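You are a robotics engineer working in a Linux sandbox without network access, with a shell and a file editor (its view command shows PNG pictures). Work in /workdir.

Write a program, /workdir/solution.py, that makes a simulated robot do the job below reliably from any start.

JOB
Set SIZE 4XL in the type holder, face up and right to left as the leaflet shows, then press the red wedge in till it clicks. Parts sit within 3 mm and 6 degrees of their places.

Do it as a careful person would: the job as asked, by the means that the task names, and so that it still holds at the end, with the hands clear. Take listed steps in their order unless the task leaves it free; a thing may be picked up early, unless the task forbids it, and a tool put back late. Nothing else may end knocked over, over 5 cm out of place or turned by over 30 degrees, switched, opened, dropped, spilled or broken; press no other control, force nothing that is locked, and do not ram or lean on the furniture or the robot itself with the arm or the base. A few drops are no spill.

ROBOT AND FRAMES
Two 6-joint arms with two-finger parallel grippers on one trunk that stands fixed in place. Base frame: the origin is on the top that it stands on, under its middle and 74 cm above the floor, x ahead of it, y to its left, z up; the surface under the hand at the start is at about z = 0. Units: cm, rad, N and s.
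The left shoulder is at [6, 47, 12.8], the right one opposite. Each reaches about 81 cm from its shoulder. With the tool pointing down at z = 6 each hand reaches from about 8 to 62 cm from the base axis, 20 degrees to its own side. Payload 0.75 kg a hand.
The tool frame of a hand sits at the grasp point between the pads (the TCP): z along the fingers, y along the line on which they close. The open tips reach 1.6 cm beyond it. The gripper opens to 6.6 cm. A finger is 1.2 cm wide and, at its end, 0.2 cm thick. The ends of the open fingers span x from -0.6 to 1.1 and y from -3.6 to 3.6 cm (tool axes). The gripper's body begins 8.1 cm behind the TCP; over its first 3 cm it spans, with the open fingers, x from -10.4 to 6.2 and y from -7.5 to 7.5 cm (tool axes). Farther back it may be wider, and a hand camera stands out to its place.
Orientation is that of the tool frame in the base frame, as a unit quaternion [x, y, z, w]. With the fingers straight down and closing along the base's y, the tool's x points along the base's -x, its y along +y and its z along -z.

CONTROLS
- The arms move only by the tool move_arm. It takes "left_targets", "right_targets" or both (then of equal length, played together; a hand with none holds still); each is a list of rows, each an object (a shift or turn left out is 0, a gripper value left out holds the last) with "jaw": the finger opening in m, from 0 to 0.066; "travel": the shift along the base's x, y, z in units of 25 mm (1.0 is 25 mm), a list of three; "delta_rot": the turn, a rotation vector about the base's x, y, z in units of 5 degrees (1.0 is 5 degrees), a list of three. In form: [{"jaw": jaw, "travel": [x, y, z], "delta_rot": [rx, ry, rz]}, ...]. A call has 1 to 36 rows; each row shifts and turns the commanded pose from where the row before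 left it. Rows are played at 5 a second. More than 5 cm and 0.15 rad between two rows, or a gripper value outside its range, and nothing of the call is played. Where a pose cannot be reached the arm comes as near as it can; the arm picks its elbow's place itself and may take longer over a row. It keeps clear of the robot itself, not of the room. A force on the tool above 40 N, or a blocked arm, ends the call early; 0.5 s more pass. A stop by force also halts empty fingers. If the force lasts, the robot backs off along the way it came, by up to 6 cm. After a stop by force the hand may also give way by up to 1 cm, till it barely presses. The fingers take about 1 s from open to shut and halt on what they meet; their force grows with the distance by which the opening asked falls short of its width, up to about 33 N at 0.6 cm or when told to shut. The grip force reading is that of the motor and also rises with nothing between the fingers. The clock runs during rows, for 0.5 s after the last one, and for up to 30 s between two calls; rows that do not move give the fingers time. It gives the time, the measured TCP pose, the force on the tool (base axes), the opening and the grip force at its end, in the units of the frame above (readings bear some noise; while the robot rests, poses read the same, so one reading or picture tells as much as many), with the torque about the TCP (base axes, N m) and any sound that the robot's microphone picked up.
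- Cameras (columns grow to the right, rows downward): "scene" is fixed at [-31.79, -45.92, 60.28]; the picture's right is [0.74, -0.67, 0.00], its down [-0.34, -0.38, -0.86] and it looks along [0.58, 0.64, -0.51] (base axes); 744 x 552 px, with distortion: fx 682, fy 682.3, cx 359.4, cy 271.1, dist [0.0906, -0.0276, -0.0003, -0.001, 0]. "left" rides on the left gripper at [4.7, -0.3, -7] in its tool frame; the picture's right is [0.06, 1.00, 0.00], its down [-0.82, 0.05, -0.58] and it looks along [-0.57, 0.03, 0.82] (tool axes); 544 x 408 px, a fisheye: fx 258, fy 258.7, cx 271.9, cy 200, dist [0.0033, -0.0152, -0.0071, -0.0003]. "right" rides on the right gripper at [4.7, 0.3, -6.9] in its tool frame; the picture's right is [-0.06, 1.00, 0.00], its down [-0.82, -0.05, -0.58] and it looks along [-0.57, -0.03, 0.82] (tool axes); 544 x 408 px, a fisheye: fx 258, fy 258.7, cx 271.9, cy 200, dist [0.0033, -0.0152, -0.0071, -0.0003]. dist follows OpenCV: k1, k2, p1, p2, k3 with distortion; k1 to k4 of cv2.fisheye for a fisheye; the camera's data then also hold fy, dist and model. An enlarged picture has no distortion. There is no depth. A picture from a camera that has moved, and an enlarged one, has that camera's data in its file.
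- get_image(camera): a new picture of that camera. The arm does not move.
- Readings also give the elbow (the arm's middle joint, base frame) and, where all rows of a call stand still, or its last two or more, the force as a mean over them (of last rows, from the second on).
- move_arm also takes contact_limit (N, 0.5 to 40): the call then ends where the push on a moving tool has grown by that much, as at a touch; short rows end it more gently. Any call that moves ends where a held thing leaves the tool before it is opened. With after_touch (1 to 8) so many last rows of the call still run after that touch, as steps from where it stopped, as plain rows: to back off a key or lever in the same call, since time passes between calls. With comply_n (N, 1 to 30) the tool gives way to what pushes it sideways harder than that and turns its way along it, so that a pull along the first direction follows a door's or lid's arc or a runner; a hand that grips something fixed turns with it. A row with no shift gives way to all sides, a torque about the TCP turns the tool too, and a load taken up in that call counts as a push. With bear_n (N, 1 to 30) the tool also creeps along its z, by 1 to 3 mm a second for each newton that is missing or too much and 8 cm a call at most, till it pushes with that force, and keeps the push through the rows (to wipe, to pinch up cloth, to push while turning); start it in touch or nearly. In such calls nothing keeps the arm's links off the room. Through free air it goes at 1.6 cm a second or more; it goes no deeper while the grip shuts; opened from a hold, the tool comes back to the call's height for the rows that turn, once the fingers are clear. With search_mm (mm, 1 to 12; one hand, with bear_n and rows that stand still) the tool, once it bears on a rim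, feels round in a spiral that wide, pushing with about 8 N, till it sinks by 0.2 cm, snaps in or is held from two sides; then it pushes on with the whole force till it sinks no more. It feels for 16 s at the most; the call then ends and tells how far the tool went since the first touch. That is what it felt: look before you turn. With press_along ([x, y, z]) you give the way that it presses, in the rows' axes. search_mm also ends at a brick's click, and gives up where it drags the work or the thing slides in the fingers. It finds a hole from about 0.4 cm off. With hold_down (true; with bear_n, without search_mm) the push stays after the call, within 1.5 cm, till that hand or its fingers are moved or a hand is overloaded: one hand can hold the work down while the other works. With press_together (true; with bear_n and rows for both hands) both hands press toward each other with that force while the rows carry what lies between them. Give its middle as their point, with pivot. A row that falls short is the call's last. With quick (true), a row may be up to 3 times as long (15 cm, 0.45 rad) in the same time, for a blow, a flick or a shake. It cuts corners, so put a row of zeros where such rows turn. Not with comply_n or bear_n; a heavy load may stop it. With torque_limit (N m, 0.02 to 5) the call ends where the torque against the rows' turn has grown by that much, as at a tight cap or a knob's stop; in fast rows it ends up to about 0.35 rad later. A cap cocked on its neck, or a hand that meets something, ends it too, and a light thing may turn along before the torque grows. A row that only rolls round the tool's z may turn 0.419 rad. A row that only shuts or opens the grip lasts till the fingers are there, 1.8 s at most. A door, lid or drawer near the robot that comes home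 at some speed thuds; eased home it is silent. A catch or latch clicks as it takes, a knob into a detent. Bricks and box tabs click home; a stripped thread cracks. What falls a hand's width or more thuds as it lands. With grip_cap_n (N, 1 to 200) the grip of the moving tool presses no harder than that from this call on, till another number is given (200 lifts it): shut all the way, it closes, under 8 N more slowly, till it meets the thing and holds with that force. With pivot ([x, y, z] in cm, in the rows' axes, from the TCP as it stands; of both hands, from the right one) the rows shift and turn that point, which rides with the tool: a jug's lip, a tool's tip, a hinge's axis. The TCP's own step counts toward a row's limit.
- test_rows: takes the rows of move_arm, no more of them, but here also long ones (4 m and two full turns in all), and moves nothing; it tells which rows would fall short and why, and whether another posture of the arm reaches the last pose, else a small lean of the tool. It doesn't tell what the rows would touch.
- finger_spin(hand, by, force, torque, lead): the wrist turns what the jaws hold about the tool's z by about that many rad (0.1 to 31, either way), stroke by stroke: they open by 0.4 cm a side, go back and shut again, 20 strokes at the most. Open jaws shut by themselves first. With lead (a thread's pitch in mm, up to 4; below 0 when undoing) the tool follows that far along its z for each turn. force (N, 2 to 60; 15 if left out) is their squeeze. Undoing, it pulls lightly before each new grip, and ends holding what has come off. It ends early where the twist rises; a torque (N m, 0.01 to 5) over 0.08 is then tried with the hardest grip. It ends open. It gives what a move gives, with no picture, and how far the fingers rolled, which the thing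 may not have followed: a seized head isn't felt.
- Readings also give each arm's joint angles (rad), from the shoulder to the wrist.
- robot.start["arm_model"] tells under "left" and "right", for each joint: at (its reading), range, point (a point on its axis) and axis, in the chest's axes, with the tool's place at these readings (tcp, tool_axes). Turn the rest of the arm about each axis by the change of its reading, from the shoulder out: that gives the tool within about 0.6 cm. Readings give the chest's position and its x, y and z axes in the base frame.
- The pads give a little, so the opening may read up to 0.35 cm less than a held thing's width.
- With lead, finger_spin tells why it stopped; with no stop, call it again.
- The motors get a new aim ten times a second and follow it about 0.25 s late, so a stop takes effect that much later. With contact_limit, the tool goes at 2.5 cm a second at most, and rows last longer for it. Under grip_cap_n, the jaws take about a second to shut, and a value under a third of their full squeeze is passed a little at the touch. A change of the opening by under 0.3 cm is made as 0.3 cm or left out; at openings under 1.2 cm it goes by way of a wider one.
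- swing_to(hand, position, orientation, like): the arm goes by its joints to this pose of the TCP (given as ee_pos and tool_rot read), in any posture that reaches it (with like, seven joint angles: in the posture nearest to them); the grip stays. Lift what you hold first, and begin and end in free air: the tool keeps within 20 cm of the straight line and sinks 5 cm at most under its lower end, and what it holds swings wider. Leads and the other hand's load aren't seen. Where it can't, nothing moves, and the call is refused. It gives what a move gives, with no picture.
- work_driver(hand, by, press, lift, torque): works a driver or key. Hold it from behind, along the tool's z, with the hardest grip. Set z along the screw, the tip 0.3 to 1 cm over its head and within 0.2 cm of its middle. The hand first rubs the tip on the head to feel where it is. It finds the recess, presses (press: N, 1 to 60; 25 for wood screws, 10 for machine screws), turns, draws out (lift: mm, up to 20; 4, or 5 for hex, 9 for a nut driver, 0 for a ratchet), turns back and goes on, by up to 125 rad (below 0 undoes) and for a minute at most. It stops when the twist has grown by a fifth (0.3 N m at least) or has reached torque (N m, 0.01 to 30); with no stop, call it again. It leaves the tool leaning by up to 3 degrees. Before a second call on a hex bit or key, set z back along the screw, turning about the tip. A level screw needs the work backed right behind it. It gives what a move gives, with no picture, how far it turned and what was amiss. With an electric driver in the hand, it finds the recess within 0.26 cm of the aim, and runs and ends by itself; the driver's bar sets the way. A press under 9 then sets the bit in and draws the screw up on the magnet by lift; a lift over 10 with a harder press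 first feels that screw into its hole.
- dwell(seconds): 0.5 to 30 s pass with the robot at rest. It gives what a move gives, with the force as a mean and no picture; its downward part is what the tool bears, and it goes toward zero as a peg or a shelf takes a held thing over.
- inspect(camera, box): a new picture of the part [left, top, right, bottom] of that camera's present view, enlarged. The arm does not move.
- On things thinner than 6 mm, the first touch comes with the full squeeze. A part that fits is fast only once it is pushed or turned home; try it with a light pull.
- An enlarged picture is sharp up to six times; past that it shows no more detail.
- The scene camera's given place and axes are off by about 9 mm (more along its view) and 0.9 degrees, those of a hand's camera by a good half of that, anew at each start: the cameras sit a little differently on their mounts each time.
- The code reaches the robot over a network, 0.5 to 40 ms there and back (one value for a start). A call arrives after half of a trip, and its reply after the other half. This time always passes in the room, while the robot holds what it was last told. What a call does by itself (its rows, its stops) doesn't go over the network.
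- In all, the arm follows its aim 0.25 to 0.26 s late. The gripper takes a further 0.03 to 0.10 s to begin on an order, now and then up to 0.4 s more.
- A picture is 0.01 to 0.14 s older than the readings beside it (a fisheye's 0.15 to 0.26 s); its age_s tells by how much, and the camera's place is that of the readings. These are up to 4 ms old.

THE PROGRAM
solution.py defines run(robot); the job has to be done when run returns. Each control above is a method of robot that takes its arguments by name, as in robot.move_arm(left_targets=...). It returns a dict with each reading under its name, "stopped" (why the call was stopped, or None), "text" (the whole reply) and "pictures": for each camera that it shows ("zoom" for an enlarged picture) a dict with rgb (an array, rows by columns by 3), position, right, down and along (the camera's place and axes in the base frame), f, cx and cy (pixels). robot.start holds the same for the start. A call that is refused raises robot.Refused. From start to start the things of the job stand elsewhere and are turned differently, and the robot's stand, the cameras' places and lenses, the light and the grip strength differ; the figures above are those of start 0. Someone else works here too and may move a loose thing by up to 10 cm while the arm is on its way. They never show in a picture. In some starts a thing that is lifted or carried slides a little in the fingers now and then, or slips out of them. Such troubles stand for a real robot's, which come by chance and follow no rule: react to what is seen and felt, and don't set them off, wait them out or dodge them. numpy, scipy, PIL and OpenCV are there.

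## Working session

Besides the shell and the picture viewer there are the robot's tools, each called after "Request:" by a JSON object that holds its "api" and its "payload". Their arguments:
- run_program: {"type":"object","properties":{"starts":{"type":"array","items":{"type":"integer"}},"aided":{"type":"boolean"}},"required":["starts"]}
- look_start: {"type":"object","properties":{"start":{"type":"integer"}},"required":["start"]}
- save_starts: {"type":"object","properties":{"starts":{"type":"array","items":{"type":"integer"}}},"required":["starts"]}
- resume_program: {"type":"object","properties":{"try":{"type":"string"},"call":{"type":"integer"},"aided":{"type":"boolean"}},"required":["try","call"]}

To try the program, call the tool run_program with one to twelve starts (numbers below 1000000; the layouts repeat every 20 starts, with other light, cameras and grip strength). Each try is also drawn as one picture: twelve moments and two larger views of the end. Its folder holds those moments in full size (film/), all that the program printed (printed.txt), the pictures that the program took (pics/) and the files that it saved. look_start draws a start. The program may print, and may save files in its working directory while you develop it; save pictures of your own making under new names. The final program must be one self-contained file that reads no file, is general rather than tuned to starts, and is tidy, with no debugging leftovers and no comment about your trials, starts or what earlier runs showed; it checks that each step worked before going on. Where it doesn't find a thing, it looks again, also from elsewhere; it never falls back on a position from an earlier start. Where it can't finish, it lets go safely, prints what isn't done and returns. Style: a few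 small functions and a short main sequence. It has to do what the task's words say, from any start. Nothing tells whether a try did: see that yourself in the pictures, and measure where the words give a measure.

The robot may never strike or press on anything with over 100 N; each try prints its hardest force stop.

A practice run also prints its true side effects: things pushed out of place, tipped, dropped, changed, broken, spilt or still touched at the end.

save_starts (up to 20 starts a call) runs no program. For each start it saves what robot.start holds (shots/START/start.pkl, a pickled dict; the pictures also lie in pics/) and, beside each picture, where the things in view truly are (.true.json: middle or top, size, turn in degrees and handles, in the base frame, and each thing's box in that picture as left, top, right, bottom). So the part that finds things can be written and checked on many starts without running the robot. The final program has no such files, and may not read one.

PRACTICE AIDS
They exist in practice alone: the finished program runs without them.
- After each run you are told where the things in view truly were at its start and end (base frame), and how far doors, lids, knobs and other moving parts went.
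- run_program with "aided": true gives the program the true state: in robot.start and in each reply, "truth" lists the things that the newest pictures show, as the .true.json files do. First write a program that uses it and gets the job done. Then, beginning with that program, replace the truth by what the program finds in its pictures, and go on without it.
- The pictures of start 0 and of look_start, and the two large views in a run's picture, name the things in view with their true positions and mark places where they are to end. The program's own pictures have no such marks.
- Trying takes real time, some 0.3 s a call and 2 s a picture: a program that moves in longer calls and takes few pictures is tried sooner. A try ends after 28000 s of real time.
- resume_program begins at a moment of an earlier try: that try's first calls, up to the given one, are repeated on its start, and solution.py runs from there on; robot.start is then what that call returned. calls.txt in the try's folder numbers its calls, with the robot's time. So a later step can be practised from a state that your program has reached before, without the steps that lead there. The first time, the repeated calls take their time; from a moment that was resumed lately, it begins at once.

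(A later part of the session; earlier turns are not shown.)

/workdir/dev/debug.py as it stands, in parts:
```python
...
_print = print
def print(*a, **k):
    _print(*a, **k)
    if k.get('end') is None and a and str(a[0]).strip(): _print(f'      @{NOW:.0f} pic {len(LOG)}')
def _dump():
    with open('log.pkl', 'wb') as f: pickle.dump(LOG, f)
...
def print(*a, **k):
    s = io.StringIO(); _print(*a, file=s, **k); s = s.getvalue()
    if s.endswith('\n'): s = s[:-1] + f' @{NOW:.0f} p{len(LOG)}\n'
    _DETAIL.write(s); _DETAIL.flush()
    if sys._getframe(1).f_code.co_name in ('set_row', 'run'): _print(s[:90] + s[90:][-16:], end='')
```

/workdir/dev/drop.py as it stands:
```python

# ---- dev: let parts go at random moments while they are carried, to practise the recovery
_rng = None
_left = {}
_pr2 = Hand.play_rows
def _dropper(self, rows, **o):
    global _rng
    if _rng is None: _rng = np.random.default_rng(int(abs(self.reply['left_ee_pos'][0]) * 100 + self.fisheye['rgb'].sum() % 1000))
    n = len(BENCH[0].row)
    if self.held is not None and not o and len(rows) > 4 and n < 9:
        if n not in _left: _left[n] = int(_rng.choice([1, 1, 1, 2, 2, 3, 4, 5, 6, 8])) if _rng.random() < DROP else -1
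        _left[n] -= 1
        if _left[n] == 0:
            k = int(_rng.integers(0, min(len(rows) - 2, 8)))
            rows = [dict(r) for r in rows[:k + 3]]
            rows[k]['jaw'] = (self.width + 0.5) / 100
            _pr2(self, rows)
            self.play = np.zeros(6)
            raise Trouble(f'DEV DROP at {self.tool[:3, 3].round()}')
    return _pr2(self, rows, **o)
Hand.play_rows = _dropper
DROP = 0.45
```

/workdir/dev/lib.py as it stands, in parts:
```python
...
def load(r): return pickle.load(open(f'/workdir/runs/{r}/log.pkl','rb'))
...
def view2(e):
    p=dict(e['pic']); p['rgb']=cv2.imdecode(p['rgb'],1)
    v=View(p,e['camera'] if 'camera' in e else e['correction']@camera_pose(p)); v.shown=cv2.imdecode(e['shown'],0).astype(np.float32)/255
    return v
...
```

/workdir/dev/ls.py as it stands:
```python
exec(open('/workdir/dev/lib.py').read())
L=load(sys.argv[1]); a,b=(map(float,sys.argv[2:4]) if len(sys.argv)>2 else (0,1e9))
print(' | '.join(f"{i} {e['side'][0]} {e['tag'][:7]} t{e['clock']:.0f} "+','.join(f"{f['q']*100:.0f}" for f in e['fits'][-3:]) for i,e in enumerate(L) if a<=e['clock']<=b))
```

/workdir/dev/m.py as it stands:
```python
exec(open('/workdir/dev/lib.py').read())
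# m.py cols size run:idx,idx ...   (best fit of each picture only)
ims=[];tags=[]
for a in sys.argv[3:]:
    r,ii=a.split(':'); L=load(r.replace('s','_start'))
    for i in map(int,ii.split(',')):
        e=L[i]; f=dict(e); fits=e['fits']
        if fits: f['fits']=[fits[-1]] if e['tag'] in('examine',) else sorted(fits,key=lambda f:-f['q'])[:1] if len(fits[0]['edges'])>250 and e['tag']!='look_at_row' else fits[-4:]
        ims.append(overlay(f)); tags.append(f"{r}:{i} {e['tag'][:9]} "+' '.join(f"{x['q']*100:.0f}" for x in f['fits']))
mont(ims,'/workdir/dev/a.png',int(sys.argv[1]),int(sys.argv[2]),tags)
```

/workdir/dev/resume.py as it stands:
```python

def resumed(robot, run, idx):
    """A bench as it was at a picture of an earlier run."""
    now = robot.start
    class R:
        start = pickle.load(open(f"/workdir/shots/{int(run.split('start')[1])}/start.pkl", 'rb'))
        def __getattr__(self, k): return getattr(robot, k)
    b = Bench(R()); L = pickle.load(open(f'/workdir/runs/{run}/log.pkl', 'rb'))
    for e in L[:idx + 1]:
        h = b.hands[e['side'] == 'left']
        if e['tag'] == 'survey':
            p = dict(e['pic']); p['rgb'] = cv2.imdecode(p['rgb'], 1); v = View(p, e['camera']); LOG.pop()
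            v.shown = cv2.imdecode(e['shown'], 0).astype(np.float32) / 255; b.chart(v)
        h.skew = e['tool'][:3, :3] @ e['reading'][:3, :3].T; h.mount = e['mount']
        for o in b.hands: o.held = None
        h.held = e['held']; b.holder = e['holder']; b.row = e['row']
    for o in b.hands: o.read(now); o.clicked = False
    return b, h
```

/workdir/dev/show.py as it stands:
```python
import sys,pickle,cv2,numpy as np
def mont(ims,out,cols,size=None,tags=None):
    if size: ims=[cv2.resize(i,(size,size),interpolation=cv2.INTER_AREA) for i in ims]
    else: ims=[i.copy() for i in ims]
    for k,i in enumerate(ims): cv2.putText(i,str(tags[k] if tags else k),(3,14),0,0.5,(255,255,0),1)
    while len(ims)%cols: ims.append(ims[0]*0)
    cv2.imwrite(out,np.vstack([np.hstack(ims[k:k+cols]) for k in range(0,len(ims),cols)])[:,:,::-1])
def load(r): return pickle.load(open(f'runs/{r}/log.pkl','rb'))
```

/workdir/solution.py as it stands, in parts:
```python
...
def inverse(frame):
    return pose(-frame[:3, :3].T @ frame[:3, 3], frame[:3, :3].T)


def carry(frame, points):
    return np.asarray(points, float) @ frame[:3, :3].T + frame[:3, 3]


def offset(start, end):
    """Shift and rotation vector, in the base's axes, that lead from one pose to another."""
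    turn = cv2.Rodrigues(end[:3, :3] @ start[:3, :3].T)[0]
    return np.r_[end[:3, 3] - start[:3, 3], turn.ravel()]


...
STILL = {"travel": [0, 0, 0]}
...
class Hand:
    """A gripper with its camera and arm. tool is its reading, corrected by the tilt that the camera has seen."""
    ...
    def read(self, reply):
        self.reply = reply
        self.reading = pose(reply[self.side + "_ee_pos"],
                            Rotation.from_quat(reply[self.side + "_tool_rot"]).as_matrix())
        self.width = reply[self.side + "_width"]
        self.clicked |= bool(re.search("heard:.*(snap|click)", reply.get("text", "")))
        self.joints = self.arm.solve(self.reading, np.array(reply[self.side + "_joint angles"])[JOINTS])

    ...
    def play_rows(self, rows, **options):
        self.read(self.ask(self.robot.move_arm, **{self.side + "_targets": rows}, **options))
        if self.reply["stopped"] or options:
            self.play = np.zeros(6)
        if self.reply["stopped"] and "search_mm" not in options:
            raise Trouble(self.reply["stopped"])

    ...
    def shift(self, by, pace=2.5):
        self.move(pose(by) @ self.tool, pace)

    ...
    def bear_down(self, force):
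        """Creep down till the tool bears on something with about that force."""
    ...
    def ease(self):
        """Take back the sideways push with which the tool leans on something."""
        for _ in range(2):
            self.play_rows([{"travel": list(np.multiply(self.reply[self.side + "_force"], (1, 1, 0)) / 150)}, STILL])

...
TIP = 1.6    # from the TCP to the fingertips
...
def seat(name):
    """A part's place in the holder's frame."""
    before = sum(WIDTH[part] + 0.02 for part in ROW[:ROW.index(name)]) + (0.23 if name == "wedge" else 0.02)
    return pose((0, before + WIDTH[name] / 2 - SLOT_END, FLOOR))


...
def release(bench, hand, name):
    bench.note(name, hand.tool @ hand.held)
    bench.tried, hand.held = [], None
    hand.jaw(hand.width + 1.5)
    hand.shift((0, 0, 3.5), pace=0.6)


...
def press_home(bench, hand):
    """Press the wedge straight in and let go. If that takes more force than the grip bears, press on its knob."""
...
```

Request:
{"api": "run_program", "payload": {"starts": [41,42,43,44]}}

```text
start 41: the program ran to its end; ended at 1472 s after 948 calls; force stops 1, the hardest at 40 N; side effects: none; picture: runs/039_start41/film.png
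truly, at the start (base frame, cm): letter s type middle [18.0, -32.9, 1.2], turned 132.0 degrees; letter i type middle [28.8, 14.0, 1.2], turned 142.0 degrees; letter z type middle [3.6, -20.7, 1.2], turned 158.0 degrees; letter e type middle [22.6, 23.5, 1.2], turned -67.0 degrees; blank type middle [18.5, 17.4, 1.0], turned 16.0 degrees; figure four type middle [28.2, -23.4, 2.4], turned 90.0 degrees; letter x type middle [13.9, 27.6, 1.2], turned -120.0 degrees; letter l type middle [5.4, -29.3, 1.2], turned -53.0 degrees; locking wedge middle [7.8, -3.7, 2.0], turned 37.0 degrees; type leaflet middle [45.5, 0.7, 13.3], turned -88.0 degrees; type stick middle [22.5, 15.5, 0.9], turned -90.0 degrees; letter t type middle [28.1, -19.2, 2.4], turned -90.0 degrees; sample label middle [29.0, -6.0, 0.1], turned -87.0 degrees; type stick middle [28.2, -23.4, 0.9], turned -90.0 degrees; letter m type middle [13.0, 15.5, 2.4], turned -90.0 degrees; type stick middle [13.0, 15.5, 0.9], turned -90.0 degrees
truly, at the end (base frame, cm): letter s type middle [18.5, -10.9, 5.8], turned -90.0 degrees; letter i type middle [18.5, -9.9, 5.8], turned 90.0 degrees; letter z type middle [18.5, -8.9, 5.8], turned 90.0 degrees; letter e type middle [18.5, -7.7, 5.8], turned -90.0 degrees; blank type middle [18.5, -6.7, 5.6], turned 91.0 degrees; figure four type middle [18.5, -5.5, 5.8], turned -89.0 degrees; letter x type middle [18.5, -4.2, 5.8], turned 91.0 degrees; letter l type middle [18.5, -2.9, 5.8], turned -89.0 degrees; locking wedge middle [18.3, -1.4, 6.8], turned 90.0 degrees; type stick middle [13.0, -27.5, 0.9], turned -90.0 degrees; type stick middle [27.9, -22.7, 0.9], turned -91.0 degrees; letter t type middle [28.0, -18.6, 2.4], turned -92.0 degrees; lower die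 middle [22.0, -55.3, 3.7], turned -90.0 degrees; type stick middle [22.5, 15.5, 0.9], turned -90.0 degrees; letter m type middle [13.0, 15.5, 2.4], turned -90.0 degrees; type stick middle [13.0, 15.5, 0.9], turned -90.0 degrees
S: DEV DROP at [ 18. -33.   5.] @119 p23
E: DEV DROP at [19. -7. 12.] @355 p68
E: stopped in row 5 (right hand): the force on the tool passed its limit at 40 N (the readd one @578 p106
blank: DEV DROP at [19. 17. 12.] @938 p167
blank: the fingers did not close on it as they should @964 p172
4: DEV DROP at [ 28. -22.   7.] @1054 p189
wedge: DEV DROP at [ 9. -3.  4.] @1314 p235
The row is set and the wedge has clicked. @1472 p252

start 42: the program ran to its end; ended at 978 s after 604 calls; force stops 0; side effects: none; picture: runs/039_start42/film.png
truly, at the start (base frame, cm): letter s type middle [30.4, -32.7, 1.2], turned -57.0 degrees; letter i type middle [40.0, 11.4, 1.2], turned -140.0 degrees; letter z type middle [29.3, -11.1, 1.2], turned -76.0 degrees; letter e type middle [34.7, 29.2, 1.2], turned -167.0 degrees; blank type middle [33.0, 18.1, 1.0], turned -20.0 degrees; figure four type middle [40.8, -26.5, 2.4], turned -35.0 degrees; letter x type middle [24.0, 25.9, 1.2], turned -164.0 degrees; letter l type middle [18.6, -19.9, 1.2], turned -176.0 degrees; locking wedge middle [17.7, 6.4, 2.0], turned 16.0 degrees; letter m type middle [28.0, 20.5, 2.4], turned -90.0 degrees; type stick middle [28.0, 20.5, 0.9], turned -90.0 degrees; type stick middle [28.7, -19.0, 0.9], turned -112.0 degrees; type stick middle [37.5, 20.5, 0.9], turned -90.0 degrees; letter t type middle [42.8, -20.1, 2.4], turned -108.0 degrees; type stick middle [41.5, -24.1, 0.9], turned -108.0 degrees; sample label middle [44.0, -1.0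, 0.1], turned -87.0 degrees
truly, at the end (base frame, cm): letter s type middle [33.5, -5.9, 5.8], turned -90.0 degrees; letter i type middle [33.5, -4.9, 5.8], turned 90.0 degrees; letter z type middle [33.5, -3.9, 5.8], turned 90.0 degrees; letter e type middle [33.5, -2.7, 5.8], turned -90.0 degrees; blank type middle [33.5, -1.7, 5.6], turned -90.0 degrees; figure four type middle [33.5, -0.6, 5.8], turned -90.0 degrees; letter x type middle [33.5, 0.8, 5.8], turned 90.0 degrees; letter l type middle [33.5, 2.0, 5.8], turned -90.0 degrees; locking wedge middle [33.5, 3.7, 6.6], turned -90.0 degrees; letter m type middle [28.0, 20.5, 2.4], turned -90.0 degrees; type stick middle [28.0, 20.5, 0.9], turned -90.0 degrees; type stick middle [28.7, -19.0, 0.9], turned -112.0 degrees; lower die middle [37.0, -50.3, 3.7], turned -90.0 degrees; type stick middle [37.5, 20.5, 0.9], turned -90.0 degrees; edge guide middle [27.2, -53.0, 1.0], turned 0.0 degrees; press ram middle [37.0, -54.8, 5.8], turned -90.0 degrees
S: it is not where it was @110 p20
S: DEV DROP at [34. -4. 12.] @152 p29
I: DEV DROP at [40. 11.  5.] @388 p68
The row is set and the wedge has clicked. @978 p170

start 43: the program ran to its end; ended at 1057 s after 688 calls; force stops 0; side effects: none; picture: runs/039_start43/film.png
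truly, at the start (base frame, cm): letter s type middle [39.7, -28.3, 1.2], turned 43.0 degrees; letter i type middle [36.4, 22.6, 1.2], turned 161.0 degrees; letter z type middle [27.5, -10.2, 1.2], turned -64.0 degrees; letter e type middle [30.4, 28.9, 2.4], turned 84.0 degrees; blank type middle [29.9, 24.8, 2.2], turned -96.0 degrees; figure four type middle [39.7, -16.8, 1.2], turned 156.0 degrees; letter x type middle [14.7, 28.3, 1.2], turned -141.0 degrees; letter l type middle [26.8, -20.6, 1.2], turned -165.0 degrees; locking wedge middle [15.5, 2.4, 2.0], turned -144.0 degrees; letter t type middle [32.5, -13.3, 2.4], turned -90.0 degrees; type stick middle [32.5, -17.5, 0.9], turned -90.0 degrees; letter m type middle [23.0, 25.5, 2.4], turned -90.0 degrees; type stick middle [23.0, -17.5, 0.9], turned -90.0 degrees; type stick middle [29.9, 24.8, 0.9], turned -96.0 degrees; sample label middle [39.0, 4.0, 0.1], turned -87.0 degrees; type stick middle [23.0, 25.5, 0.9], turned -90.0 degrees
truly, at the end (base frame, cm): letter s type middle [28.5, -0.9, 5.8], turned -90.0 degrees; letter i type middle [28.5, 0.1, 5.8], turned 90.0 degrees; letter z type middle [28.5, 1.1, 5.8], turned -90.0 degrees; letter e type middle [28.5, 2.3, 5.8], turned -90.0 degrees; blank type middle [28.5, 3.3, 5.6], turned -90.0 degrees; figure four type middle [28.5, 4.4, 5.8], turned -90.0 degrees; letter x type middle [28.5, 5.8, 5.8], turned 90.0 degrees; letter l type middle [28.5, 7.1, 5.8], turned -90.0 degrees; locking wedge middle [28.5, 8.7, 6.6], turned -90.0 degrees; letter m type middle [23.0, 25.5, 2.4], turned -90.0 degrees; type stick middle [23.0, 25.5, 0.9], turned -90.0 degrees; lower die middle [32.0, -45.3, 3.7], turned -90.0 degrees; type stick middle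 [29.7, 24.8, 0.9], turned -95.0 degrees; press ram middle [32.0, -49.8, 5.8], turned -90.0 degrees; type stick middle [23.0, -17.5, 0.9], turned -90.0 degrees; edge guide middle [22.2, -48.0, 1.0], turned 0.0 degrees
Z: DEV DROP at [29.  2.  8.] @280 p53
E: DEV DROP at [29.  3.  9.] @358 p69
4: DEV DROP at [ 40. -17.  14.] @516 p101
4: it is not where it was @654 p122
L: DEV DROP at [ 28. -20.   6.] @817 p153
L: it is not where it was @839 p156
wedge: DEV DROP at [15.  2.  5.] @951 p176
wedge: it does not show in the fingers @956 p177
wedge: it does not show in the fingers @961 p178
The row is set and the wedge has clicked. @1057 p194

start 44: the program ran to its end; ended at 1310 s after 830 calls; force stops 0; side effects: none; picture: runs/039_start44/film.png
truly, at the start (base frame, cm): letter s type middle [25.7, -27.8, 1.2], turned 9.0 degrees; letter i type middle [28.8, 21.1, 1.2], turned 46.0 degrees; letter z type middle [13.3, -15.4, 1.2], turned -40.0 degrees; letter e type middle [38.3, 30.2, 1.2], turned -28.0 degrees; blank type middle [28.9, 25.7, 1.0], turned 144.0 degrees; figure four type middle [31.5, -20.3, 2.4], turned 97.0 degrees; letter x type middle [16.2, 30.7, 2.4], turned -119.0 degrees; letter l type middle [18.2, -25.1, 1.2], turned 20.0 degrees; locking wedge middle [12.3, 16.1, 2.0], turned -89.0 degrees; sample label middle [39.0, 4.0, 0.1], turned -87.0 degrees; letter t type middle [31.0, -16.2, 2.4], turned -83.0 degrees; type stick middle [23.0, -17.5, 0.9], turned -90.0 degrees; type leaflet middle [54.0, 6.6, 13.3], turned -87.0 degrees; type stick middle [31.5, -20.3, 0.9], turned -83.0 degrees; type stick middle [32.5, 25.5, 0.9], turned -90.0 degrees; letter m type middle [14.2, 27.0, 2.4], turned -119.0 degrees
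truly, at the end (base frame, cm): letter s type middle [28.5, -0.9, 5.8], turned -90.0 degrees; letter i type middle [28.5, 0.1, 5.8], turned -90.0 degrees; letter z type middle [28.5, 1.1, 5.8], turned -90.0 degrees; letter e type middle [28.5, 2.3, 5.8], turned -90.0 degrees; blank type middle [28.5, 3.3, 5.6], turned 90.0 degrees; figure four type middle [28.5, 4.4, 5.8], turned -90.0 degrees; letter x type middle [28.5, 5.8, 5.8], turned 90.0 degrees; letter l type middle [28.5, 7.0, 5.8], turned -90.0 degrees; locking wedge middle [28.5, 8.7, 6.6], turned -90.0 degrees; letter m type middle [14.1, 27.1, 2.4], turned -119.0 degrees; type stick middle [14.1, 27.1, 0.9], turned -119.0 degrees; lower die middle [32.0, -45.3, 3.7], turned -90.0 degrees; press ram middle [32.0, -49.8, 5.8], turned -90.0 degrees; type stick middle [32.5, 25.5, 0.9], turned -90.0 degrees; type stick middle [23.0, -17.5, 0.9], turned -90.0 degrees; type stick middle [31.4, -20.4, 0.9], turned -84.0 degrees
I: DEV DROP at [29.  1. 11.] @218 p40
Z: DEV DROP at [ 14. -16.   5.] @314 p62
X: DEV DROP at [17. 31.  6.] @673 p129
L: it is not where it was @788 p147
L: it is not where it was @818 p152
L: DEV DROP at [29.  7.  9.] @919 p169
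L: stopped in row 6 (left hand): the held thing left the tool; the commanded pose is now t one @1143 p202
The row is set and the wedge has clicked. @1310 p231
```

```bash
cd /workdir; export OMP_NUM_THREADS=1; tail -8 runs/039_start41/detail.txt | cut -c1-420; python dev/ls.py 039_start41 1290 1500; python dev/m.py 4 400 039s41:236,238,240,242,244,245,246,247,248,249,250,251; tail -60 runs/039_start41/calls.txt | tr '\n' ';'
```

```text
 miss [0.01 0.08 0.08]
X left steps 0 tip [-0.02  0.15  1.31] z [ 0.01  0.01 -1.  ] cam 1.0 H0.92 s93 s71 [-0.01  0.03  0.14] down [0.03 0.8  0.1 ] slid [0.03 0.06 0.09] down [0.03 0.04 0.09] H0.97 S100 0.15 I100 0.17 Z99 0.17 E98 0.19 497 0.20 X100 0.20 @1191 p213
 miss [0.1  0.21 0.05]
L right steps 0 tip [ 0.01 -0.02  1.29] z [-0.   -0.18 -0.98] cam 1.0 H0.89 s85 s79 [-0.04 -0.08  0.07] down [0.06 1.03 0.03] slid [0.05 0.16 0.05] down [0.05 0.13 0.05] H0.99 S99 -0.02 I100 -0.02 Z99 -0.02 E98 -0.01 497 0.01 X100 0.02 L96 0.15 @1268 p226
 miss [-0.08 -0.08 -0.07]wedge: DEV DROP at [ 9. -3.  4.] @1314 p235

wedge left steps 0 tip [0.03 0.05 3.41] z [-0.01 -0.53 -0.85] cam -1.0 H0.96 s82 s83 [-0.14 -0.14  0.09] s85 [0.1  0.04 0.08] slid [-0.22 -0.06  1.39] rim [-0.14 -0.4   0.7 ] down [-1.26 -0.14  0.57] s88 s77 [-0.12  0.51  0.15] s77 [-0.2  -0.14 -0.05] s81 [ 0.03  0.11 -0.08] slid [-0.05 -0.08  1.24] rim [-0.   -0.48  0.51] down [ 0.06 -0.48 -0.02] slid [ 0.02 -0.13 -0.04] down [ 0.03 -0.14 -0.07] pressed False [ 0.12
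The row is set and the wedge has clicked. @1472 p252
228 l examine t1291 89,90 | 229 l examine t1291  | 230 l measure t1303 92 | 231 l pick t1303  | 232 l measure t1304 91 | 233 l measure t1309 97 | 234 l measure t1312 96 | 235 l measure t1319 36,55,84 | 236 l holder_ t1328 94,96 | 237 l holder_ t1332 82 | 238 l measure t1332 92 | 239 l holder_ t1336 83 | 240 l measure t1336 96 | 241 l holder_ t1350 85 | 242 l measure t1350 90 | 243 l holder_ t1376 88 | 244 l measure t1376 68,68 | 245 l holder_ t1380 77 | 246 l measure t1380 74,75 | 247 l holder_ t1388 77 | 248 l measure t1388 70,73 | 249 l holder_ t1396 81 | 250 l measure t1396 74,74 | 251 l look_at t1462 100,100,76
889 1350.4 s inspect;890 1350.7 s inspect;891 1351.8 s move_arm;892 1355.0 s move_arm;893 1358.1 s move_arm;894 1370.0 s move_arm;895 1373.1 s move_arm;896 1374.6 s move_arm;897 1375.8 s move_arm;898 1375.8 s inspect;899 1376.0 s inspect;900 1378.3 s move_arm;901 1380.2 s move_arm;902 1380.2 s inspect;903 1380.5 s inspect;904 1381.8 s move_arm;905 1383.9 s move_arm;906 1386.0 s move_arm;907 1387.9 s move_arm;908 1387.9 s inspect;909 1388.2 s inspect;910 1389.6 s move_arm;911 1391.8 s move_arm;912 1393.9 s move_arm;913 1395.8 s move_arm;914 1395.8 s inspect;915 1396.1 s inspect;916 1398.1 s move_arm;917 1401.2 s move_arm;918 1404.4 s move_arm;919 1409.3 s move_arm;920 1412.5 s move_arm;921 1414.2 s move_arm;922 1417.3 s move_arm;923 1418.2 s move_arm;924 1419.1 s move_arm;925 1422.2 s move_arm;926 1424.0 s move_arm;927 1425.9 s move_arm;928 1427.5 s move_arm;929 1428.8 s move_arm;930 1430.9 s move_arm;931 1433.0 s move_arm;932 1435.1 s move_arm;933 1438.2 s move_arm;934 1441.3 s move_arm;935 1442.3 s move_arm;936 1443.2 s move_arm;937 1446.3 s move_arm;938 1449.4 s move_arm;939 1451.4 s move_arm;940 1453.1 s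 move_arm;941 1455.4 s move_arm;942 1456.3 s move_arm;943 1460.9 s move_arm;944 1461.8 s move_arm;945 1461.8 s inspect;946 1466.4 s move_arm;947 1467.5 s move_arm;948 1471.7 s move_arm;
```

View /workdir/dev/a.png

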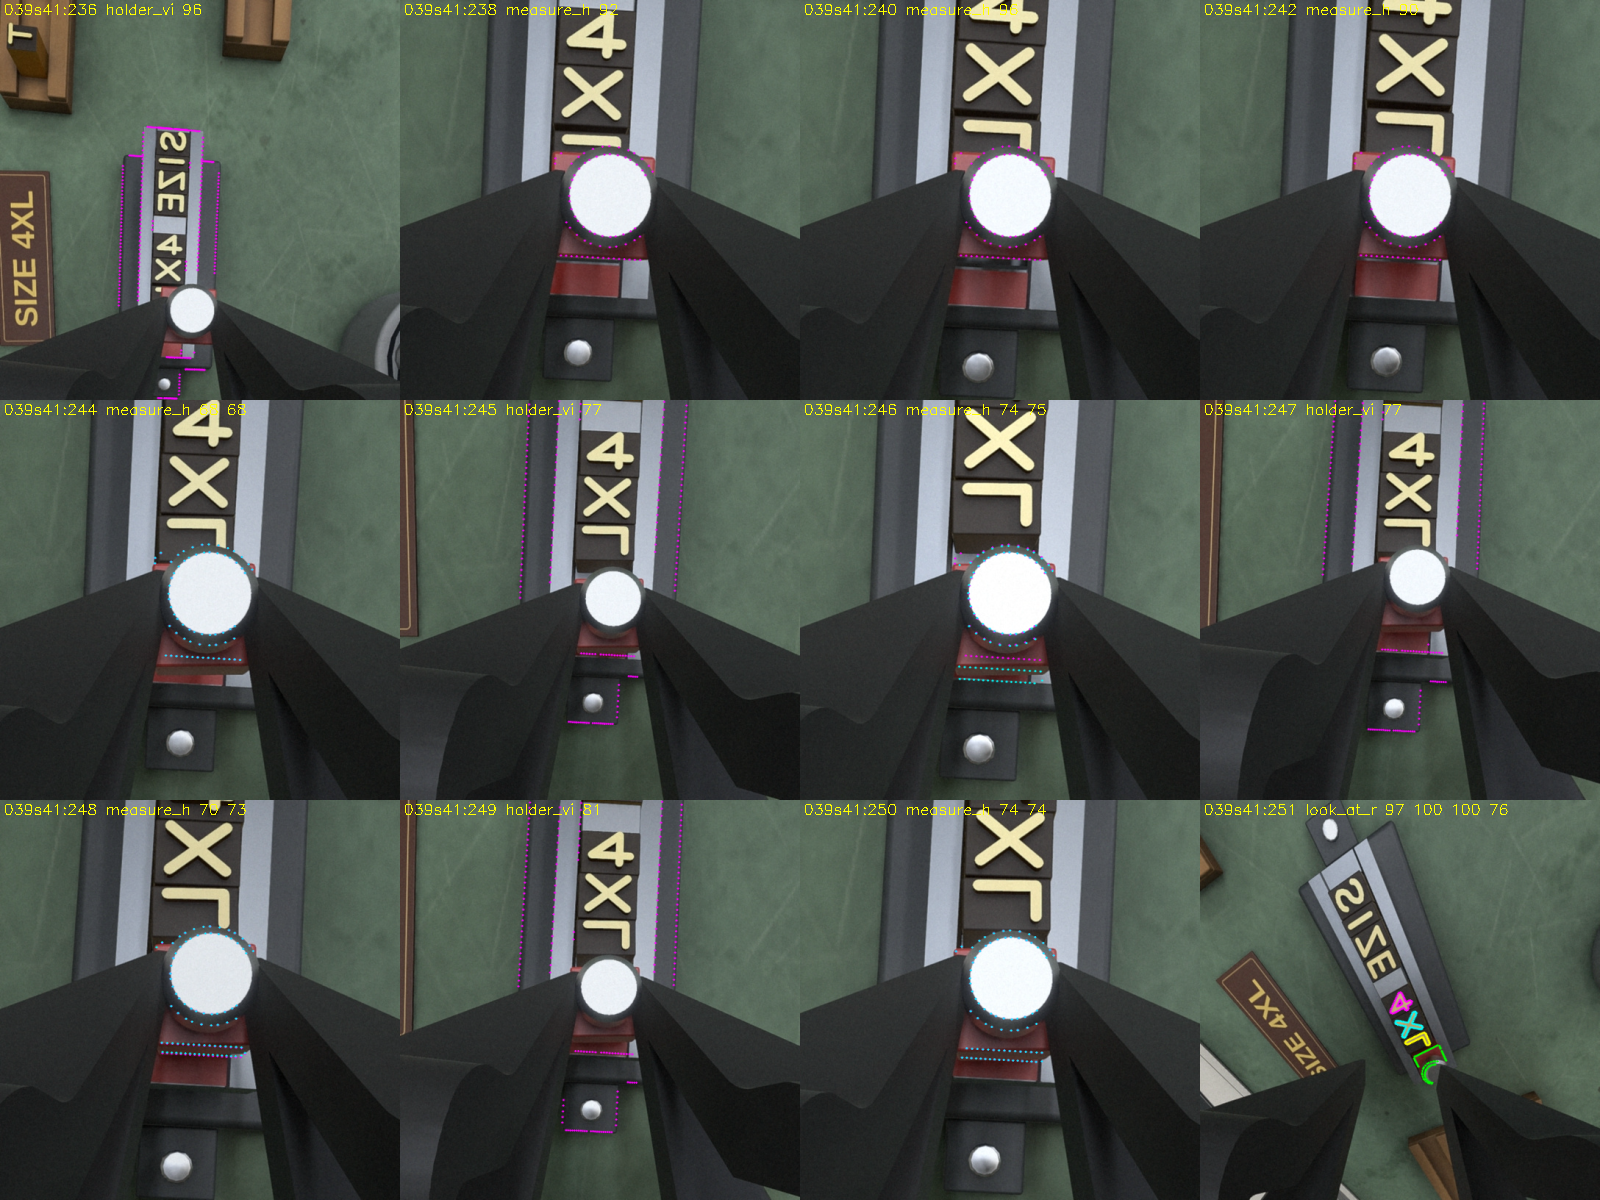

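View /workdir/runs/039_start41/film.png

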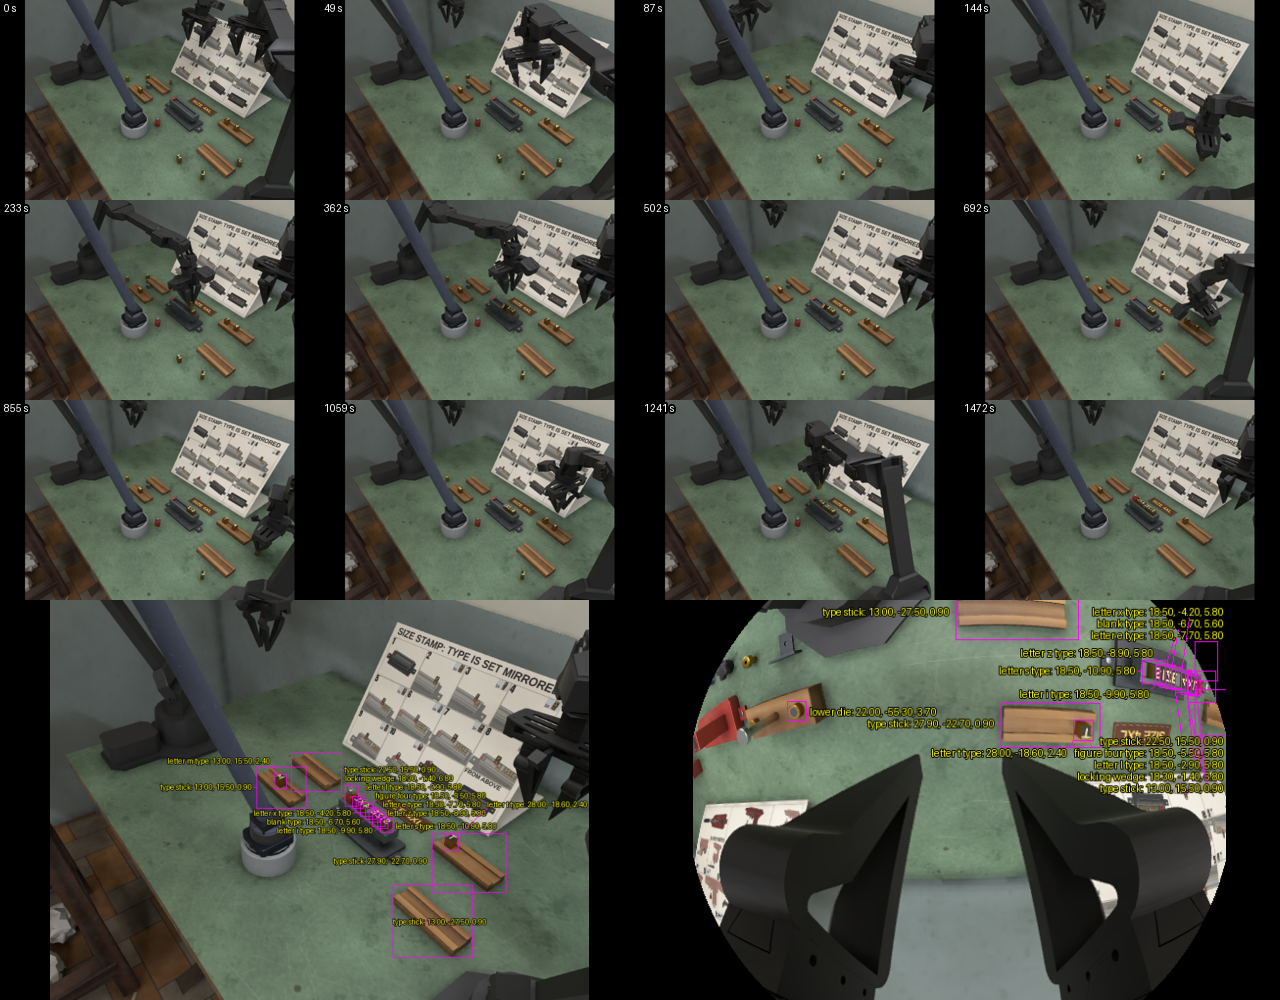

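```bash
cd /workdir; export OMP_NUM_THREADS=1; tail -2 runs/039_start41/detail.txt | cut -c300-; python - <<'E'
exec(open('/workdir/dev/lib.py').read())
L=load('039_start41'); e=L[251]; v=view2(e)
for f in e['fits'][-2:]: print(f['q'], offset(seat('wedge'), inverse(e['fits'][-9]['frame'])@f['frame']))
print([round(f['q'],2) for f in e['fits']])
cv2.imwrite('/workdir/dev/a.png',cv2.resize(v.rgb[400:,350:,::-1],None,fx=2.5,fy=2.5))
E
cat > /tmp/exp.py <<'E'

def run(robot):
    b, h = resumed(robot, '039_start41', 250)
    _p = Hand.play_rows
    def p(self, rows, **o):
        _p(self, rows, **o)
        _print(len(rows), o, 'pos', carry(inverse(b.holder), carry(self.tool, (0, 0, TIP))), 'F', self.reply[self.side + '_force'], 'w', self.width, re.findall('heard:[^\n]*', self.reply['text']))
    Hand.play_rows = p
    try:
        press_home(b, h)
    finally:
        _dump()
E
cat src/*.py dev/debug.py dev/resume.py /tmp/exp.py > solution.py; sed -n 921,930p runs/039_start41/calls.txt
```

```text
] rim [-0.   -0.48  0.51] down [ 0.06 -0.48 -0.02] slid [ 0.02 -0.13 -0.04] down [ 0.03 -0.14 -0.07] pressed False [ 0.12 -0.79 -0.24] H0.94 S100 -0.01 I100 0.01 Z99 0.01 E99 0.02 497 0.04 X100 0.05 L100 0.06 w76 [-0.24  0.01  0.  ] @1462 p252

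1.0 [ 0.04 -1.62  0.   -0.    0.    0.  ]
0.76 [-0.24  0.01  0.    0.   -0.01  0.02]
[np.float64(0.94), np.float64(0.94), np.float64(1.0), np.float64(1.0), np.float64(0.99), np.float64(0.99), np.float64(0.97), np.float64(1.0), np.float64(1.0), np.float64(0.76)]
921 1414.2 s move_arm
922 1417.3 s move_arm
923 1418.2 s move_arm
924 1419.1 s move_arm
925 1422.2 s move_arm
926 1424.0 s move_arm
927 1425.9 s move_arm
928 1427.5 s move_arm
929 1428.8 s move_arm
930 1430.9 s move_arm
```

Request:
{"api": "save_starts", "payload": {"starts": [41]}}

```text
shots/41: start.pkl, pics/000_scene.true.json, pics/000_right.true.json, pics/000_left.true.json
```

View /workdir/dev/a.png

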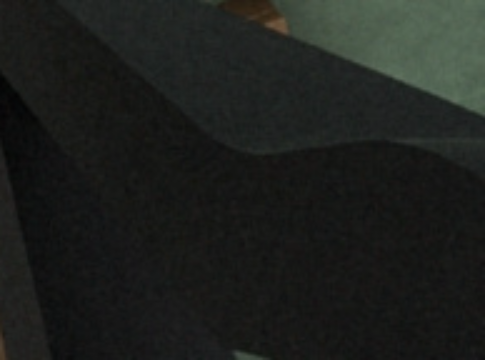

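Request:
{"api": "resume_program", "payload": {"try": "039_start41", "call": 922}}

```text
start 41: the program ran to its end; ended at 1452 s after 16 calls; force stops 1, the hardest at 40 N; side effects: type wedge is still touched; picture: runs/041_start41/film.png
truly, at the start (base frame, cm): letter s type middle [18.0, -32.9, 1.2], turned 132.0 degrees; letter i type middle [28.8, 14.0, 1.2], turned 142.0 degrees; letter z type middle [3.6, -20.7, 1.2], turned 158.0 degrees; letter e type middle [22.6, 23.5, 1.2], turned -67.0 degrees; blank type middle [18.5, 17.4, 1.0], turned 16.0 degrees; figure four type middle [28.2, -23.4, 2.4], turned 90.0 degrees; letter x type middle [13.9, 27.6, 1.2], turned -120.0 degrees; letter l type middle [5.4, -29.3, 1.2], turned -53.0 degrees; locking wedge middle [7.8, -3.7, 2.0], turned 37.0 degrees; type leaflet middle [45.5, 0.7, 13.3], turned -88.0 degrees; type stick middle [22.5, 15.5, 0.9], turned -90.0 degrees; letter t type middle [28.1, -19.2, 2.4], turned -90.0 degrees; sample label middle [29.0, -6.0, 0.1], turned -87.0 degrees; type stick middle [28.2, -23.4, 0.9], turned -90.0 degrees; letter m type middle [13.0, 15.5, 2.4], turned -90.0 degrees; type stick middle [13.0, 15.5, 0.9], turned -90.0 degrees
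truly, at the end (base frame, cm): letter s type middle [18.5, -10.9, 5.8], turned -90.0 degrees; letter i type middle [18.5, -9.9, 5.8], turned 90.0 degrees; letter z type middle [18.5, -8.9, 5.8], turned 90.0 degrees; letter e type middle [18.5, -7.7, 5.8], turned -90.0 degrees; blank type middle [18.5, -6.7, 5.6], turned 91.0 degrees; figure four type middle [18.5, -5.5, 5.8], turned -89.0 degrees; letter x type middle [18.5, -4.2, 5.8], turned 91.0 degrees; letter l type middle [18.5, -3.0, 5.8], turned -89.0 degrees; locking wedge middle [18.3, -1.4, 6.8], turned 90.0 degrees; sample label middle [29.0, -6.0, 0.1], turned -87.0 degrees; type stick middle [22.5, 15.5, 0.9], turned -90.0 degrees; letter m type middle [13.0, 15.5, 2.4], turned -90.0 degrees; type stick middle [13.0, 15.5, 0.9], turned -90.0 degrees; letter t type middle [28.0, -18.6, 2.4], turned -92.0 degrees; type leaflet middle [45.6, 0.7, 13.3], turned -88.0 degrees; type stick middle [27.9, -22.7, 0.9], turned -91.0 degrees
2 {} pos [0.01 4.74 7.86] F [-1.7, -0.4, 3.5] w 1.34 []
2 {} pos [0.01 4.74 7.86] F [-0.7, -4.0, 3.4] w 1.34 []
13 {'bear_n': 17, 'press_along': [0, 0, -1]} pos [0.1  4.22 7.69] F [-2.0, 4.2, 17.3] w 1.36 []
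2 {} pos [0.11 4.25 7.67] F [0.2, 2.4, -0.4] w 2.86 []
7 {} pos [0.17 5.1  8.48] F [0.1, -0.2, -3.3] w 2.86 []
5 {} pos [ 0.04  4.7  10.66] F [-0.3, -0.9, -2.1] w 2.86 []
2 {} pos [ 0.01  4.65 10.79] F [1.5, -2.1, -1.6] w 0.0 []
8 {} pos [0.04 4.68 9.49] F [1.3, -0.6, 1.8] w 0.0 []
13 {'bear_n': 3, 'press_along': [0, 0, -1]} pos [0.16 4.54 9.2 ] F [0.6, 0.6, 6.0] w 0.0 []
13 {'bear_n': 3, 'press_along': [0, 0, -1]} pos [0.17 4.57 9.2 ] F [0.1, 0.9, 4.0] w 0.0 []
2 {} pos [0.16 4.57 9.2 ] F [0.0, 1.4, 5.2] w 0.0 []
2 {} pos [0.15 4.57 9.21] F [0.7, -1.0, 4.9] w 0.0 []
13 {'bear_n': 25, 'press_along': [0, 0, -1]} pos [0.83 3.83 8.79] F [-2.9, 12.3, 26.7] w 0.0 ['heard: snap']
13 {'bear_n': 25, 'press_along': [0, 0, -1]} pos [0.84 3.81 8.78] F [-0.9, 9.8, 27.9] w 0.0 []
7 {} pos [0.6  4.85 8.35] F [2.5, -3.6, -0.8] w 0.0 ['heard: pop']
2 {} pos [1.9  5.12 8.45] F [3.2, 0.7, 1.0] w 2.66 []
```

```bash
cd /workdir; export OMP_NUM_THREADS=1; cat > /tmp/exp.py <<'E'

def run(robot):
    b, h = resumed(robot, '039_start41', 250)
    _p = Hand.play_rows
    def p(self, rows, **o):
        _p(self, rows, **o)
        _print(len(rows), o, np.sum([r.get('travel', [0, 0, 0]) for r in rows], axis=0) * 2.5, 'pos', self.reading[:3, 3], 'F', self.reply[self.side + '_force'], self.joints, repr(self.reply['text'].split('clock')[0][:300]), re.findall('heard:[^\n]*', self.reply['text']))
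    Hand.play_rows = p
    try:
        h.ease(); h.bear_down(17); _print(h.reply['text']); h.play_rows([STILL] * 5); h.play_rows([STILL] * 5)
        release(b, h, 'wedge'); _print(h.reply['text']); h.play_rows([STILL] * 5); h.shift((0, 0, 3.5), pace=0.6)
    finally:
        _dump()
E
cat src/*.py dev/debug.py dev/resume.py /tmp/exp.py > solution.py
```

```text
(no output)
```

Request:
{"api": "resume_program", "payload": {"try": "039_start41", "call": 922}}

```text
start 41: the program ran to its end; ended at 1435 s after 9 calls; force stops 0; side effects: none; picture: runs/042_start41/film.png
truly, at the start (base frame, cm): letter s type middle [18.0, -32.9, 1.2], turned 132.0 degrees; letter i type middle [28.8, 14.0, 1.2], turned 142.0 degrees; letter z type middle [3.6, -20.7, 1.2], turned 158.0 degrees; letter e type middle [22.6, 23.5, 1.2], turned -67.0 degrees; blank type middle [18.5, 17.4, 1.0], turned 16.0 degrees; figure four type middle [28.2, -23.4, 2.4], turned 90.0 degrees; letter x type middle [13.9, 27.6, 1.2], turned -120.0 degrees; letter l type middle [5.4, -29.3, 1.2], turned -53.0 degrees; locking wedge middle [7.8, -3.7, 2.0], turned 37.0 degrees; type leaflet middle [45.5, 0.7, 13.3], turned -88.0 degrees; type stick middle [22.5, 15.5, 0.9], turned -90.0 degrees; letter t type middle [28.1, -19.2, 2.4], turned -90.0 degrees; sample label middle [29.0, -6.0, 0.1], turned -87.0 degrees; type stick middle [28.2, -23.4, 0.9], turned -90.0 degrees; letter m type middle [13.0, 15.5, 2.4], turned -90.0 degrees; type stick middle [13.0, 15.5, 0.9], turned -90.0 degrees
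truly, at the end (base frame, cm): letter s type middle [18.5, -10.9, 5.8], turned -90.0 degrees; letter i type middle [18.5, -9.9, 5.8], turned 90.0 degrees; letter z type middle [18.5, -8.9, 5.8], turned 90.0 degrees; letter e type middle [18.5, -7.7, 5.8], turned -90.0 degrees; blank type middle [18.5, -6.7, 5.6], turned 91.0 degrees; figure four type middle [18.5, -5.6, 5.8], turned -89.0 degrees; letter x type middle [18.5, -4.2, 5.8], turned 91.0 degrees; letter l type middle [18.5, -3.0, 5.8], turned -89.0 degrees; locking wedge middle [18.5, -1.3, 6.8], turned 89.0 degrees; sample label middle [29.0, -6.0, 0.1], turned -87.0 degrees; letter m type middle [13.0, 15.5, 2.4], turned -90.0 degrees; type stick middle [22.5, 15.5, 0.9], turned -90.0 degrees; type stick middle [13.0, 15.5, 0.9], turned -90.0 degrees; letter t type middle [28.0, -18.6, 2.4], turned -92.0 degrees; type stick middle [13.0, -27.5, 0.9], turned -90.0 degrees; type leaflet middle [45.6, 0.7, 13.3], turned -88.0 degrees
45 -0.06  8.82] F [-0.7, -4.0, 3.4] [1.23 0.19 1.98 0.61 0.35 2.29] '' []
13 {'bear_n': 17, 'press_along': [0, 0, -1]} [0. 0. 0.] pos [18.53 -0.56  8.59] F [-2.2, 4.4, 17.4] [1.23 0.2  1.99 0.73 0.3  2.18] '' []
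clock: 1425.2
left_ee_pos: [18.53, -0.56, 8.59]
left_tool_rot: [0.662, -0.657, 0.264, 0.245]
left_force: [-2.2, 4.4, 17.4]
left_mean force: [-1.5, 3.81, 14.56]
left_wrist_torque: [-0.07, 0.18, -0.12]
left_width: 1.36
left_gripper_force: 33.3
left_joint angles: [1.234, 0.202, 0.0, 1.995, 0.724, 0.298, 2.183]
left_elbow: [9.91, 35.79, 41.0]
right_ee_pos: [21.68, -32.97, 24.79]
right_tool_rot: [-0.003, 0.999, 0.029, -0.031]
right_force: [-0.4, 0.3, -0.7]
right_mean force: [0.1, 0.07, 0.1]
right_wrist_torque: [0.02, 0.02, 0.0]
right_width: 3.19
right_gripper_force: 0.1
right_joint angles: [0.651, -0.482, 0.0, 1.967, 0.086, 1.67, 0.653]
right_elbow: [-0.89, -52.2, 42.21]
left joints allow a turn about the tool's z of: [5.236, -0.873]
chest position: [0.0, 0.01, 12.8]
chest axes: [[1.0, 0.0, 0.0001], [0.0, 1.0, 0.0], [-0.0001, 0.0, 1.0]]
stops so far: 1, the hardest at 40 N
5 {} [0. 0. 0.] pos [18.53 -0.56  8.58] F [-1.3, 5.3, 17.3] [1.23 0.2  2.   0.73 0.3  2.18] '' []
5 {} [0. 0. 0.] pos [18.53 -0.56  8.57] F [-1.6, 4.1, 17.0] [1.23 0.2  2.   0.73 0.3  2.18] '' []
2 {} [0. 0. 0.] pos [18.55 -0.53  8.55] F [0.4, 1.9, -0.2] [1.24 0.2  1.99 0.7  0.3  2.21] '' []
7 {} [-0.14 -0.13  4.29] pos [18.64  0.44  9.49] F [0.7, -0.6, -3.3] [1.22 0.16 2.02 0.7  0.32 2.21] '' []
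clock: 1431.9
left_ee_pos: [18.64, 0.44, 9.49]
left_tool_rot: [0.665, -0.654, 0.264, 0.245]
left_force: [0.7, -0.6, -3.3]
left_wrist_torque: [-0.13, -0.06, 0.11]
left_width: 2.86
left_gripper_force: 0.1
left_joint angles: [1.223, 0.161, 0.0, 2.021, 0.698, 0.316, 2.21]
left_elbow: [9.6, 37.01, 41.47]
right_ee_pos: [21.68, -32.97, 24.79]
right_tool_rot: [-0.003, 0.999, 0.029, -0.031]
right_force: [-0.3, -0.1, 0.1]
right_wrist_torque: [0.02, 0.01, -0.01]
right_width: 3.19
right_gripper_force: 0.1
right_joint angles: [0.651, -0.482, 0.0, 1.967, 0.086, 1.67, 0.653]
right_elbow: [-0.89, -52.2, 42.21]
left joints allow a turn about the tool's z of: [5.236, -0.873]
chest position: [0.0, 0.01, 12.8]
chest axes: [[1.0, 0.0, 0.0], [0.0, 1.0, 0.0], [0.0, 0.0, 1.0]]
stops so far: 1, the hardest at 40 N
5 {} [0. 0. 0.] pos [18.65  0.41  9.55] F [0.2, -0.6, -2.8] [1.22 0.16 2.02 0.7  0.32 2.21] '' []
7 {} [-0.01  0.07  3.5 ] pos [18.66  0.34 12.96] F [-0.5, -0.2, -3.7] [1.22 0.1  1.96 0.53 0.41 2.39] '' []
```

```bash
cd /workdir; for d in runs/03[12689]_*; do echo -n "$(basename $d) "; grep "^wedge .* steps 0" $d/detail.txt | tail -1 | sed -E 's/^wedge (.)[a-z]* steps 0 tip (\[[^]]*\]) z (\[[^]]*\]).* down (\[[^]]*\]) pressed ([A-Za-z]*) (\[[^]]*\]).* (w[0-9]+ [^@]*)@.*/\1 z\3 down\4 \5 \6 \7/' | cut -c1-150; done
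```

```text
031_start10 wedge left steps 0 tip [-0.01  0.09  1.42] z [ 0.01  0.01 -1.  ] cam 1.0 H0.99 s69 s57 [0.04 0.07 0.06] down [-0.04  0.02  0.23] slid [-0.05  0.02  0.
031_start11 wedge left steps 0 tip [-0.    0.17  1.7 ] z [ 0.  0. -1.] cam 1.0 H0.98 s63 s76 [-0.15  0.06 -0.27] s69 [0.01 0.01 0.07] down [0.06 0.01 0.24] slid [
031_start2 wedge left steps 0 tip [0.   0.01 1.37] z [ 0.   -0.02 -1.  ] cam 1.0 H0.99 s79 s73 [ 0.03  0.06 -0.04] down [-0.    0.06  0.27] slid [-0.01  0.06  0.
031_start4 wedge left steps 0 tip [-0.01 -0.2   1.55] z [-0.  0. -1.] cam 1.0 H0.98 s77 s67 [ 0.09  0.02 -0.27] down [-0.05 -0.04  0.16] slid [-0.07 -0.01  0.17]
031_start7 wedge left steps 0 tip [ 0.01 -0.04  1.46] z [-0.01 -0.   -1.  ] cam 1.0 H0.98 s86 s75 [0.12 0.08 0.01] s82 [0.05 0.   0.09] slid [-0.04  0.05  1.34] 
031_start9 wedge left steps 0 tip [-0.   -0.02  1.42] z [ 0.  0. -1.] cam 1.0 H0.96 s84 s77 [0.04 0.04 0.08] down [-0.02 -0.09  0.09] slid [-0.01 -0.08  0.1 ] do
032_start12 032_start19 wedge left steps 0 tip [ 0.   -0.14  1.65] z [-0.  0. -1.] cam 1.0 H0.96 s85 s82 [ 0.   -0.04 -0.15] slid [-0.16  0.    1.06] down [-0.05 -0.12  0.04]
032_start23 wedge left steps 0 tip [-0.01  0.05  1.46] z [ 0.01 -0.   -1.  ] cam 1.0 H0.95 s76 s80 [0.04 0.03 0.2 ] down [ 0.04 -0.05  0.09] slid [ 0.01 -0.05  0.
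032_start26 wedge left steps 0 tip [-0.   -0.21  1.49] z [-0.   -0.01 -1.  ] cam 1.0 H0.97 s81 s76 [ 0.11 -0.05  0.13] down [ 0.09 -0.04  0.12] slid [ 0.07 -0.01 
032_start33 wedge right steps 0 tip [0.   0.08 1.55] z [-0. -0. -1.] cam 1.0 H0.98 s86 s83 [-0.08 -0.04 -0.07] down [ 0.06 -0.01  0.14] slid [ 0.05 -0.01  0.14] d
032_start34 wedge left steps 0 tip [ 0.   -0.07  1.54] z [-0.  0. -1.] cam 1.0 H0.94 s88 s83 [-0.03  0.01 -0.01] down [-0.   -0.04  0.13] slid [ 0.01 -0.04  0.14]
036_start33 038_start20 l z[ 0.   -0.01 -1.  ] down[-0.01 -0.07  0.16] True [ 0.01 -0.14  0.02] w94 -0.09 
038_start25 038_start28 l z[ 0.  0. -1.] down[ 0.01 -0.03  0.17] True [ 0.04 -0.09  0.04] w98 [-0.07 -0.12 -0.01] 
038_start32 l z[-0.    0.01 -1.  ] down[-0.05 -0.09  0.16] True [-0.02 -0.13 -0.01] w98 -0.01 
038_start35 l z[-0.  0. -1.] down[-0.03 -0.05  0.08] True [ 0.01 -0.08 -0.04] w97 -0.00 
038_start36 r z[ 0.    0.01 -1.  ] down[-0.01 -0.08  0.16] False [-0.01 -0.04  0.14] w70 [ 0.02 -0.03  0.01] 
039_start41 l z[-0.01 -0.53 -0.85] down[ 0.03 -0.14 -0.07] False [ 0.12 -0.79 -0.24] w76 [-0.24  0.01  0.  ] 
039_start42 l z[ 0.  0. -1.] down[-0.02  0.    0.16] True [ 0.05 -0.03  0.02] w90 0.01 
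039_start43 l z[-0.    0.01 -1.  ] down[-0.07 -0.05  0.13] True [-0.02 -0.11  0.01] w98 0.00 
039_start44 l z[-0.    0.01 -1.  ] down[-0.05 -0.02  0.18] True [-0.04 -0.09  0.07] w97 -0.01 
```

```bash
cd /workdir; export OMP_NUM_THREADS=1; grep -h "^wedge .* steps" runs/03*/detail.txt | cut -c1-80 | sort | awk '{print $2,$4}' | uniq -c; tail -2 runs/038_start36/detail.txt | cut -c200-; python dev/m.py 4 400 038s36:237,238 038s28:$(python -c "
import pickle;print(len(pickle.load(open('runs/038_start28/log.pkl','rb')))-1)") 039s42:169 039s43:193 039s44:230 039s41:251 039s41:235; cat runs/038_start36/printed.txt | tail -3
```

```text
     24 left 0
      1 left 2
      4 right 0
      2 right 1
 0.16] pressed False [-0.01 -0.04  0.14] H0.96 S100 -0.00 I100 0.01 Z99 0.02 E98 0.03 497 0.05 X100 0.07 L100 0.07 w70 [ 0.02 -0.03  0.01] @1267 p239

4: stopped in row 5 (right hand): the held thing left the tool; the commanded pose is now d one @563 p109
X: it is not where it was @1014 p195
The row is set and the wedge has clicked. @1276 p239
```

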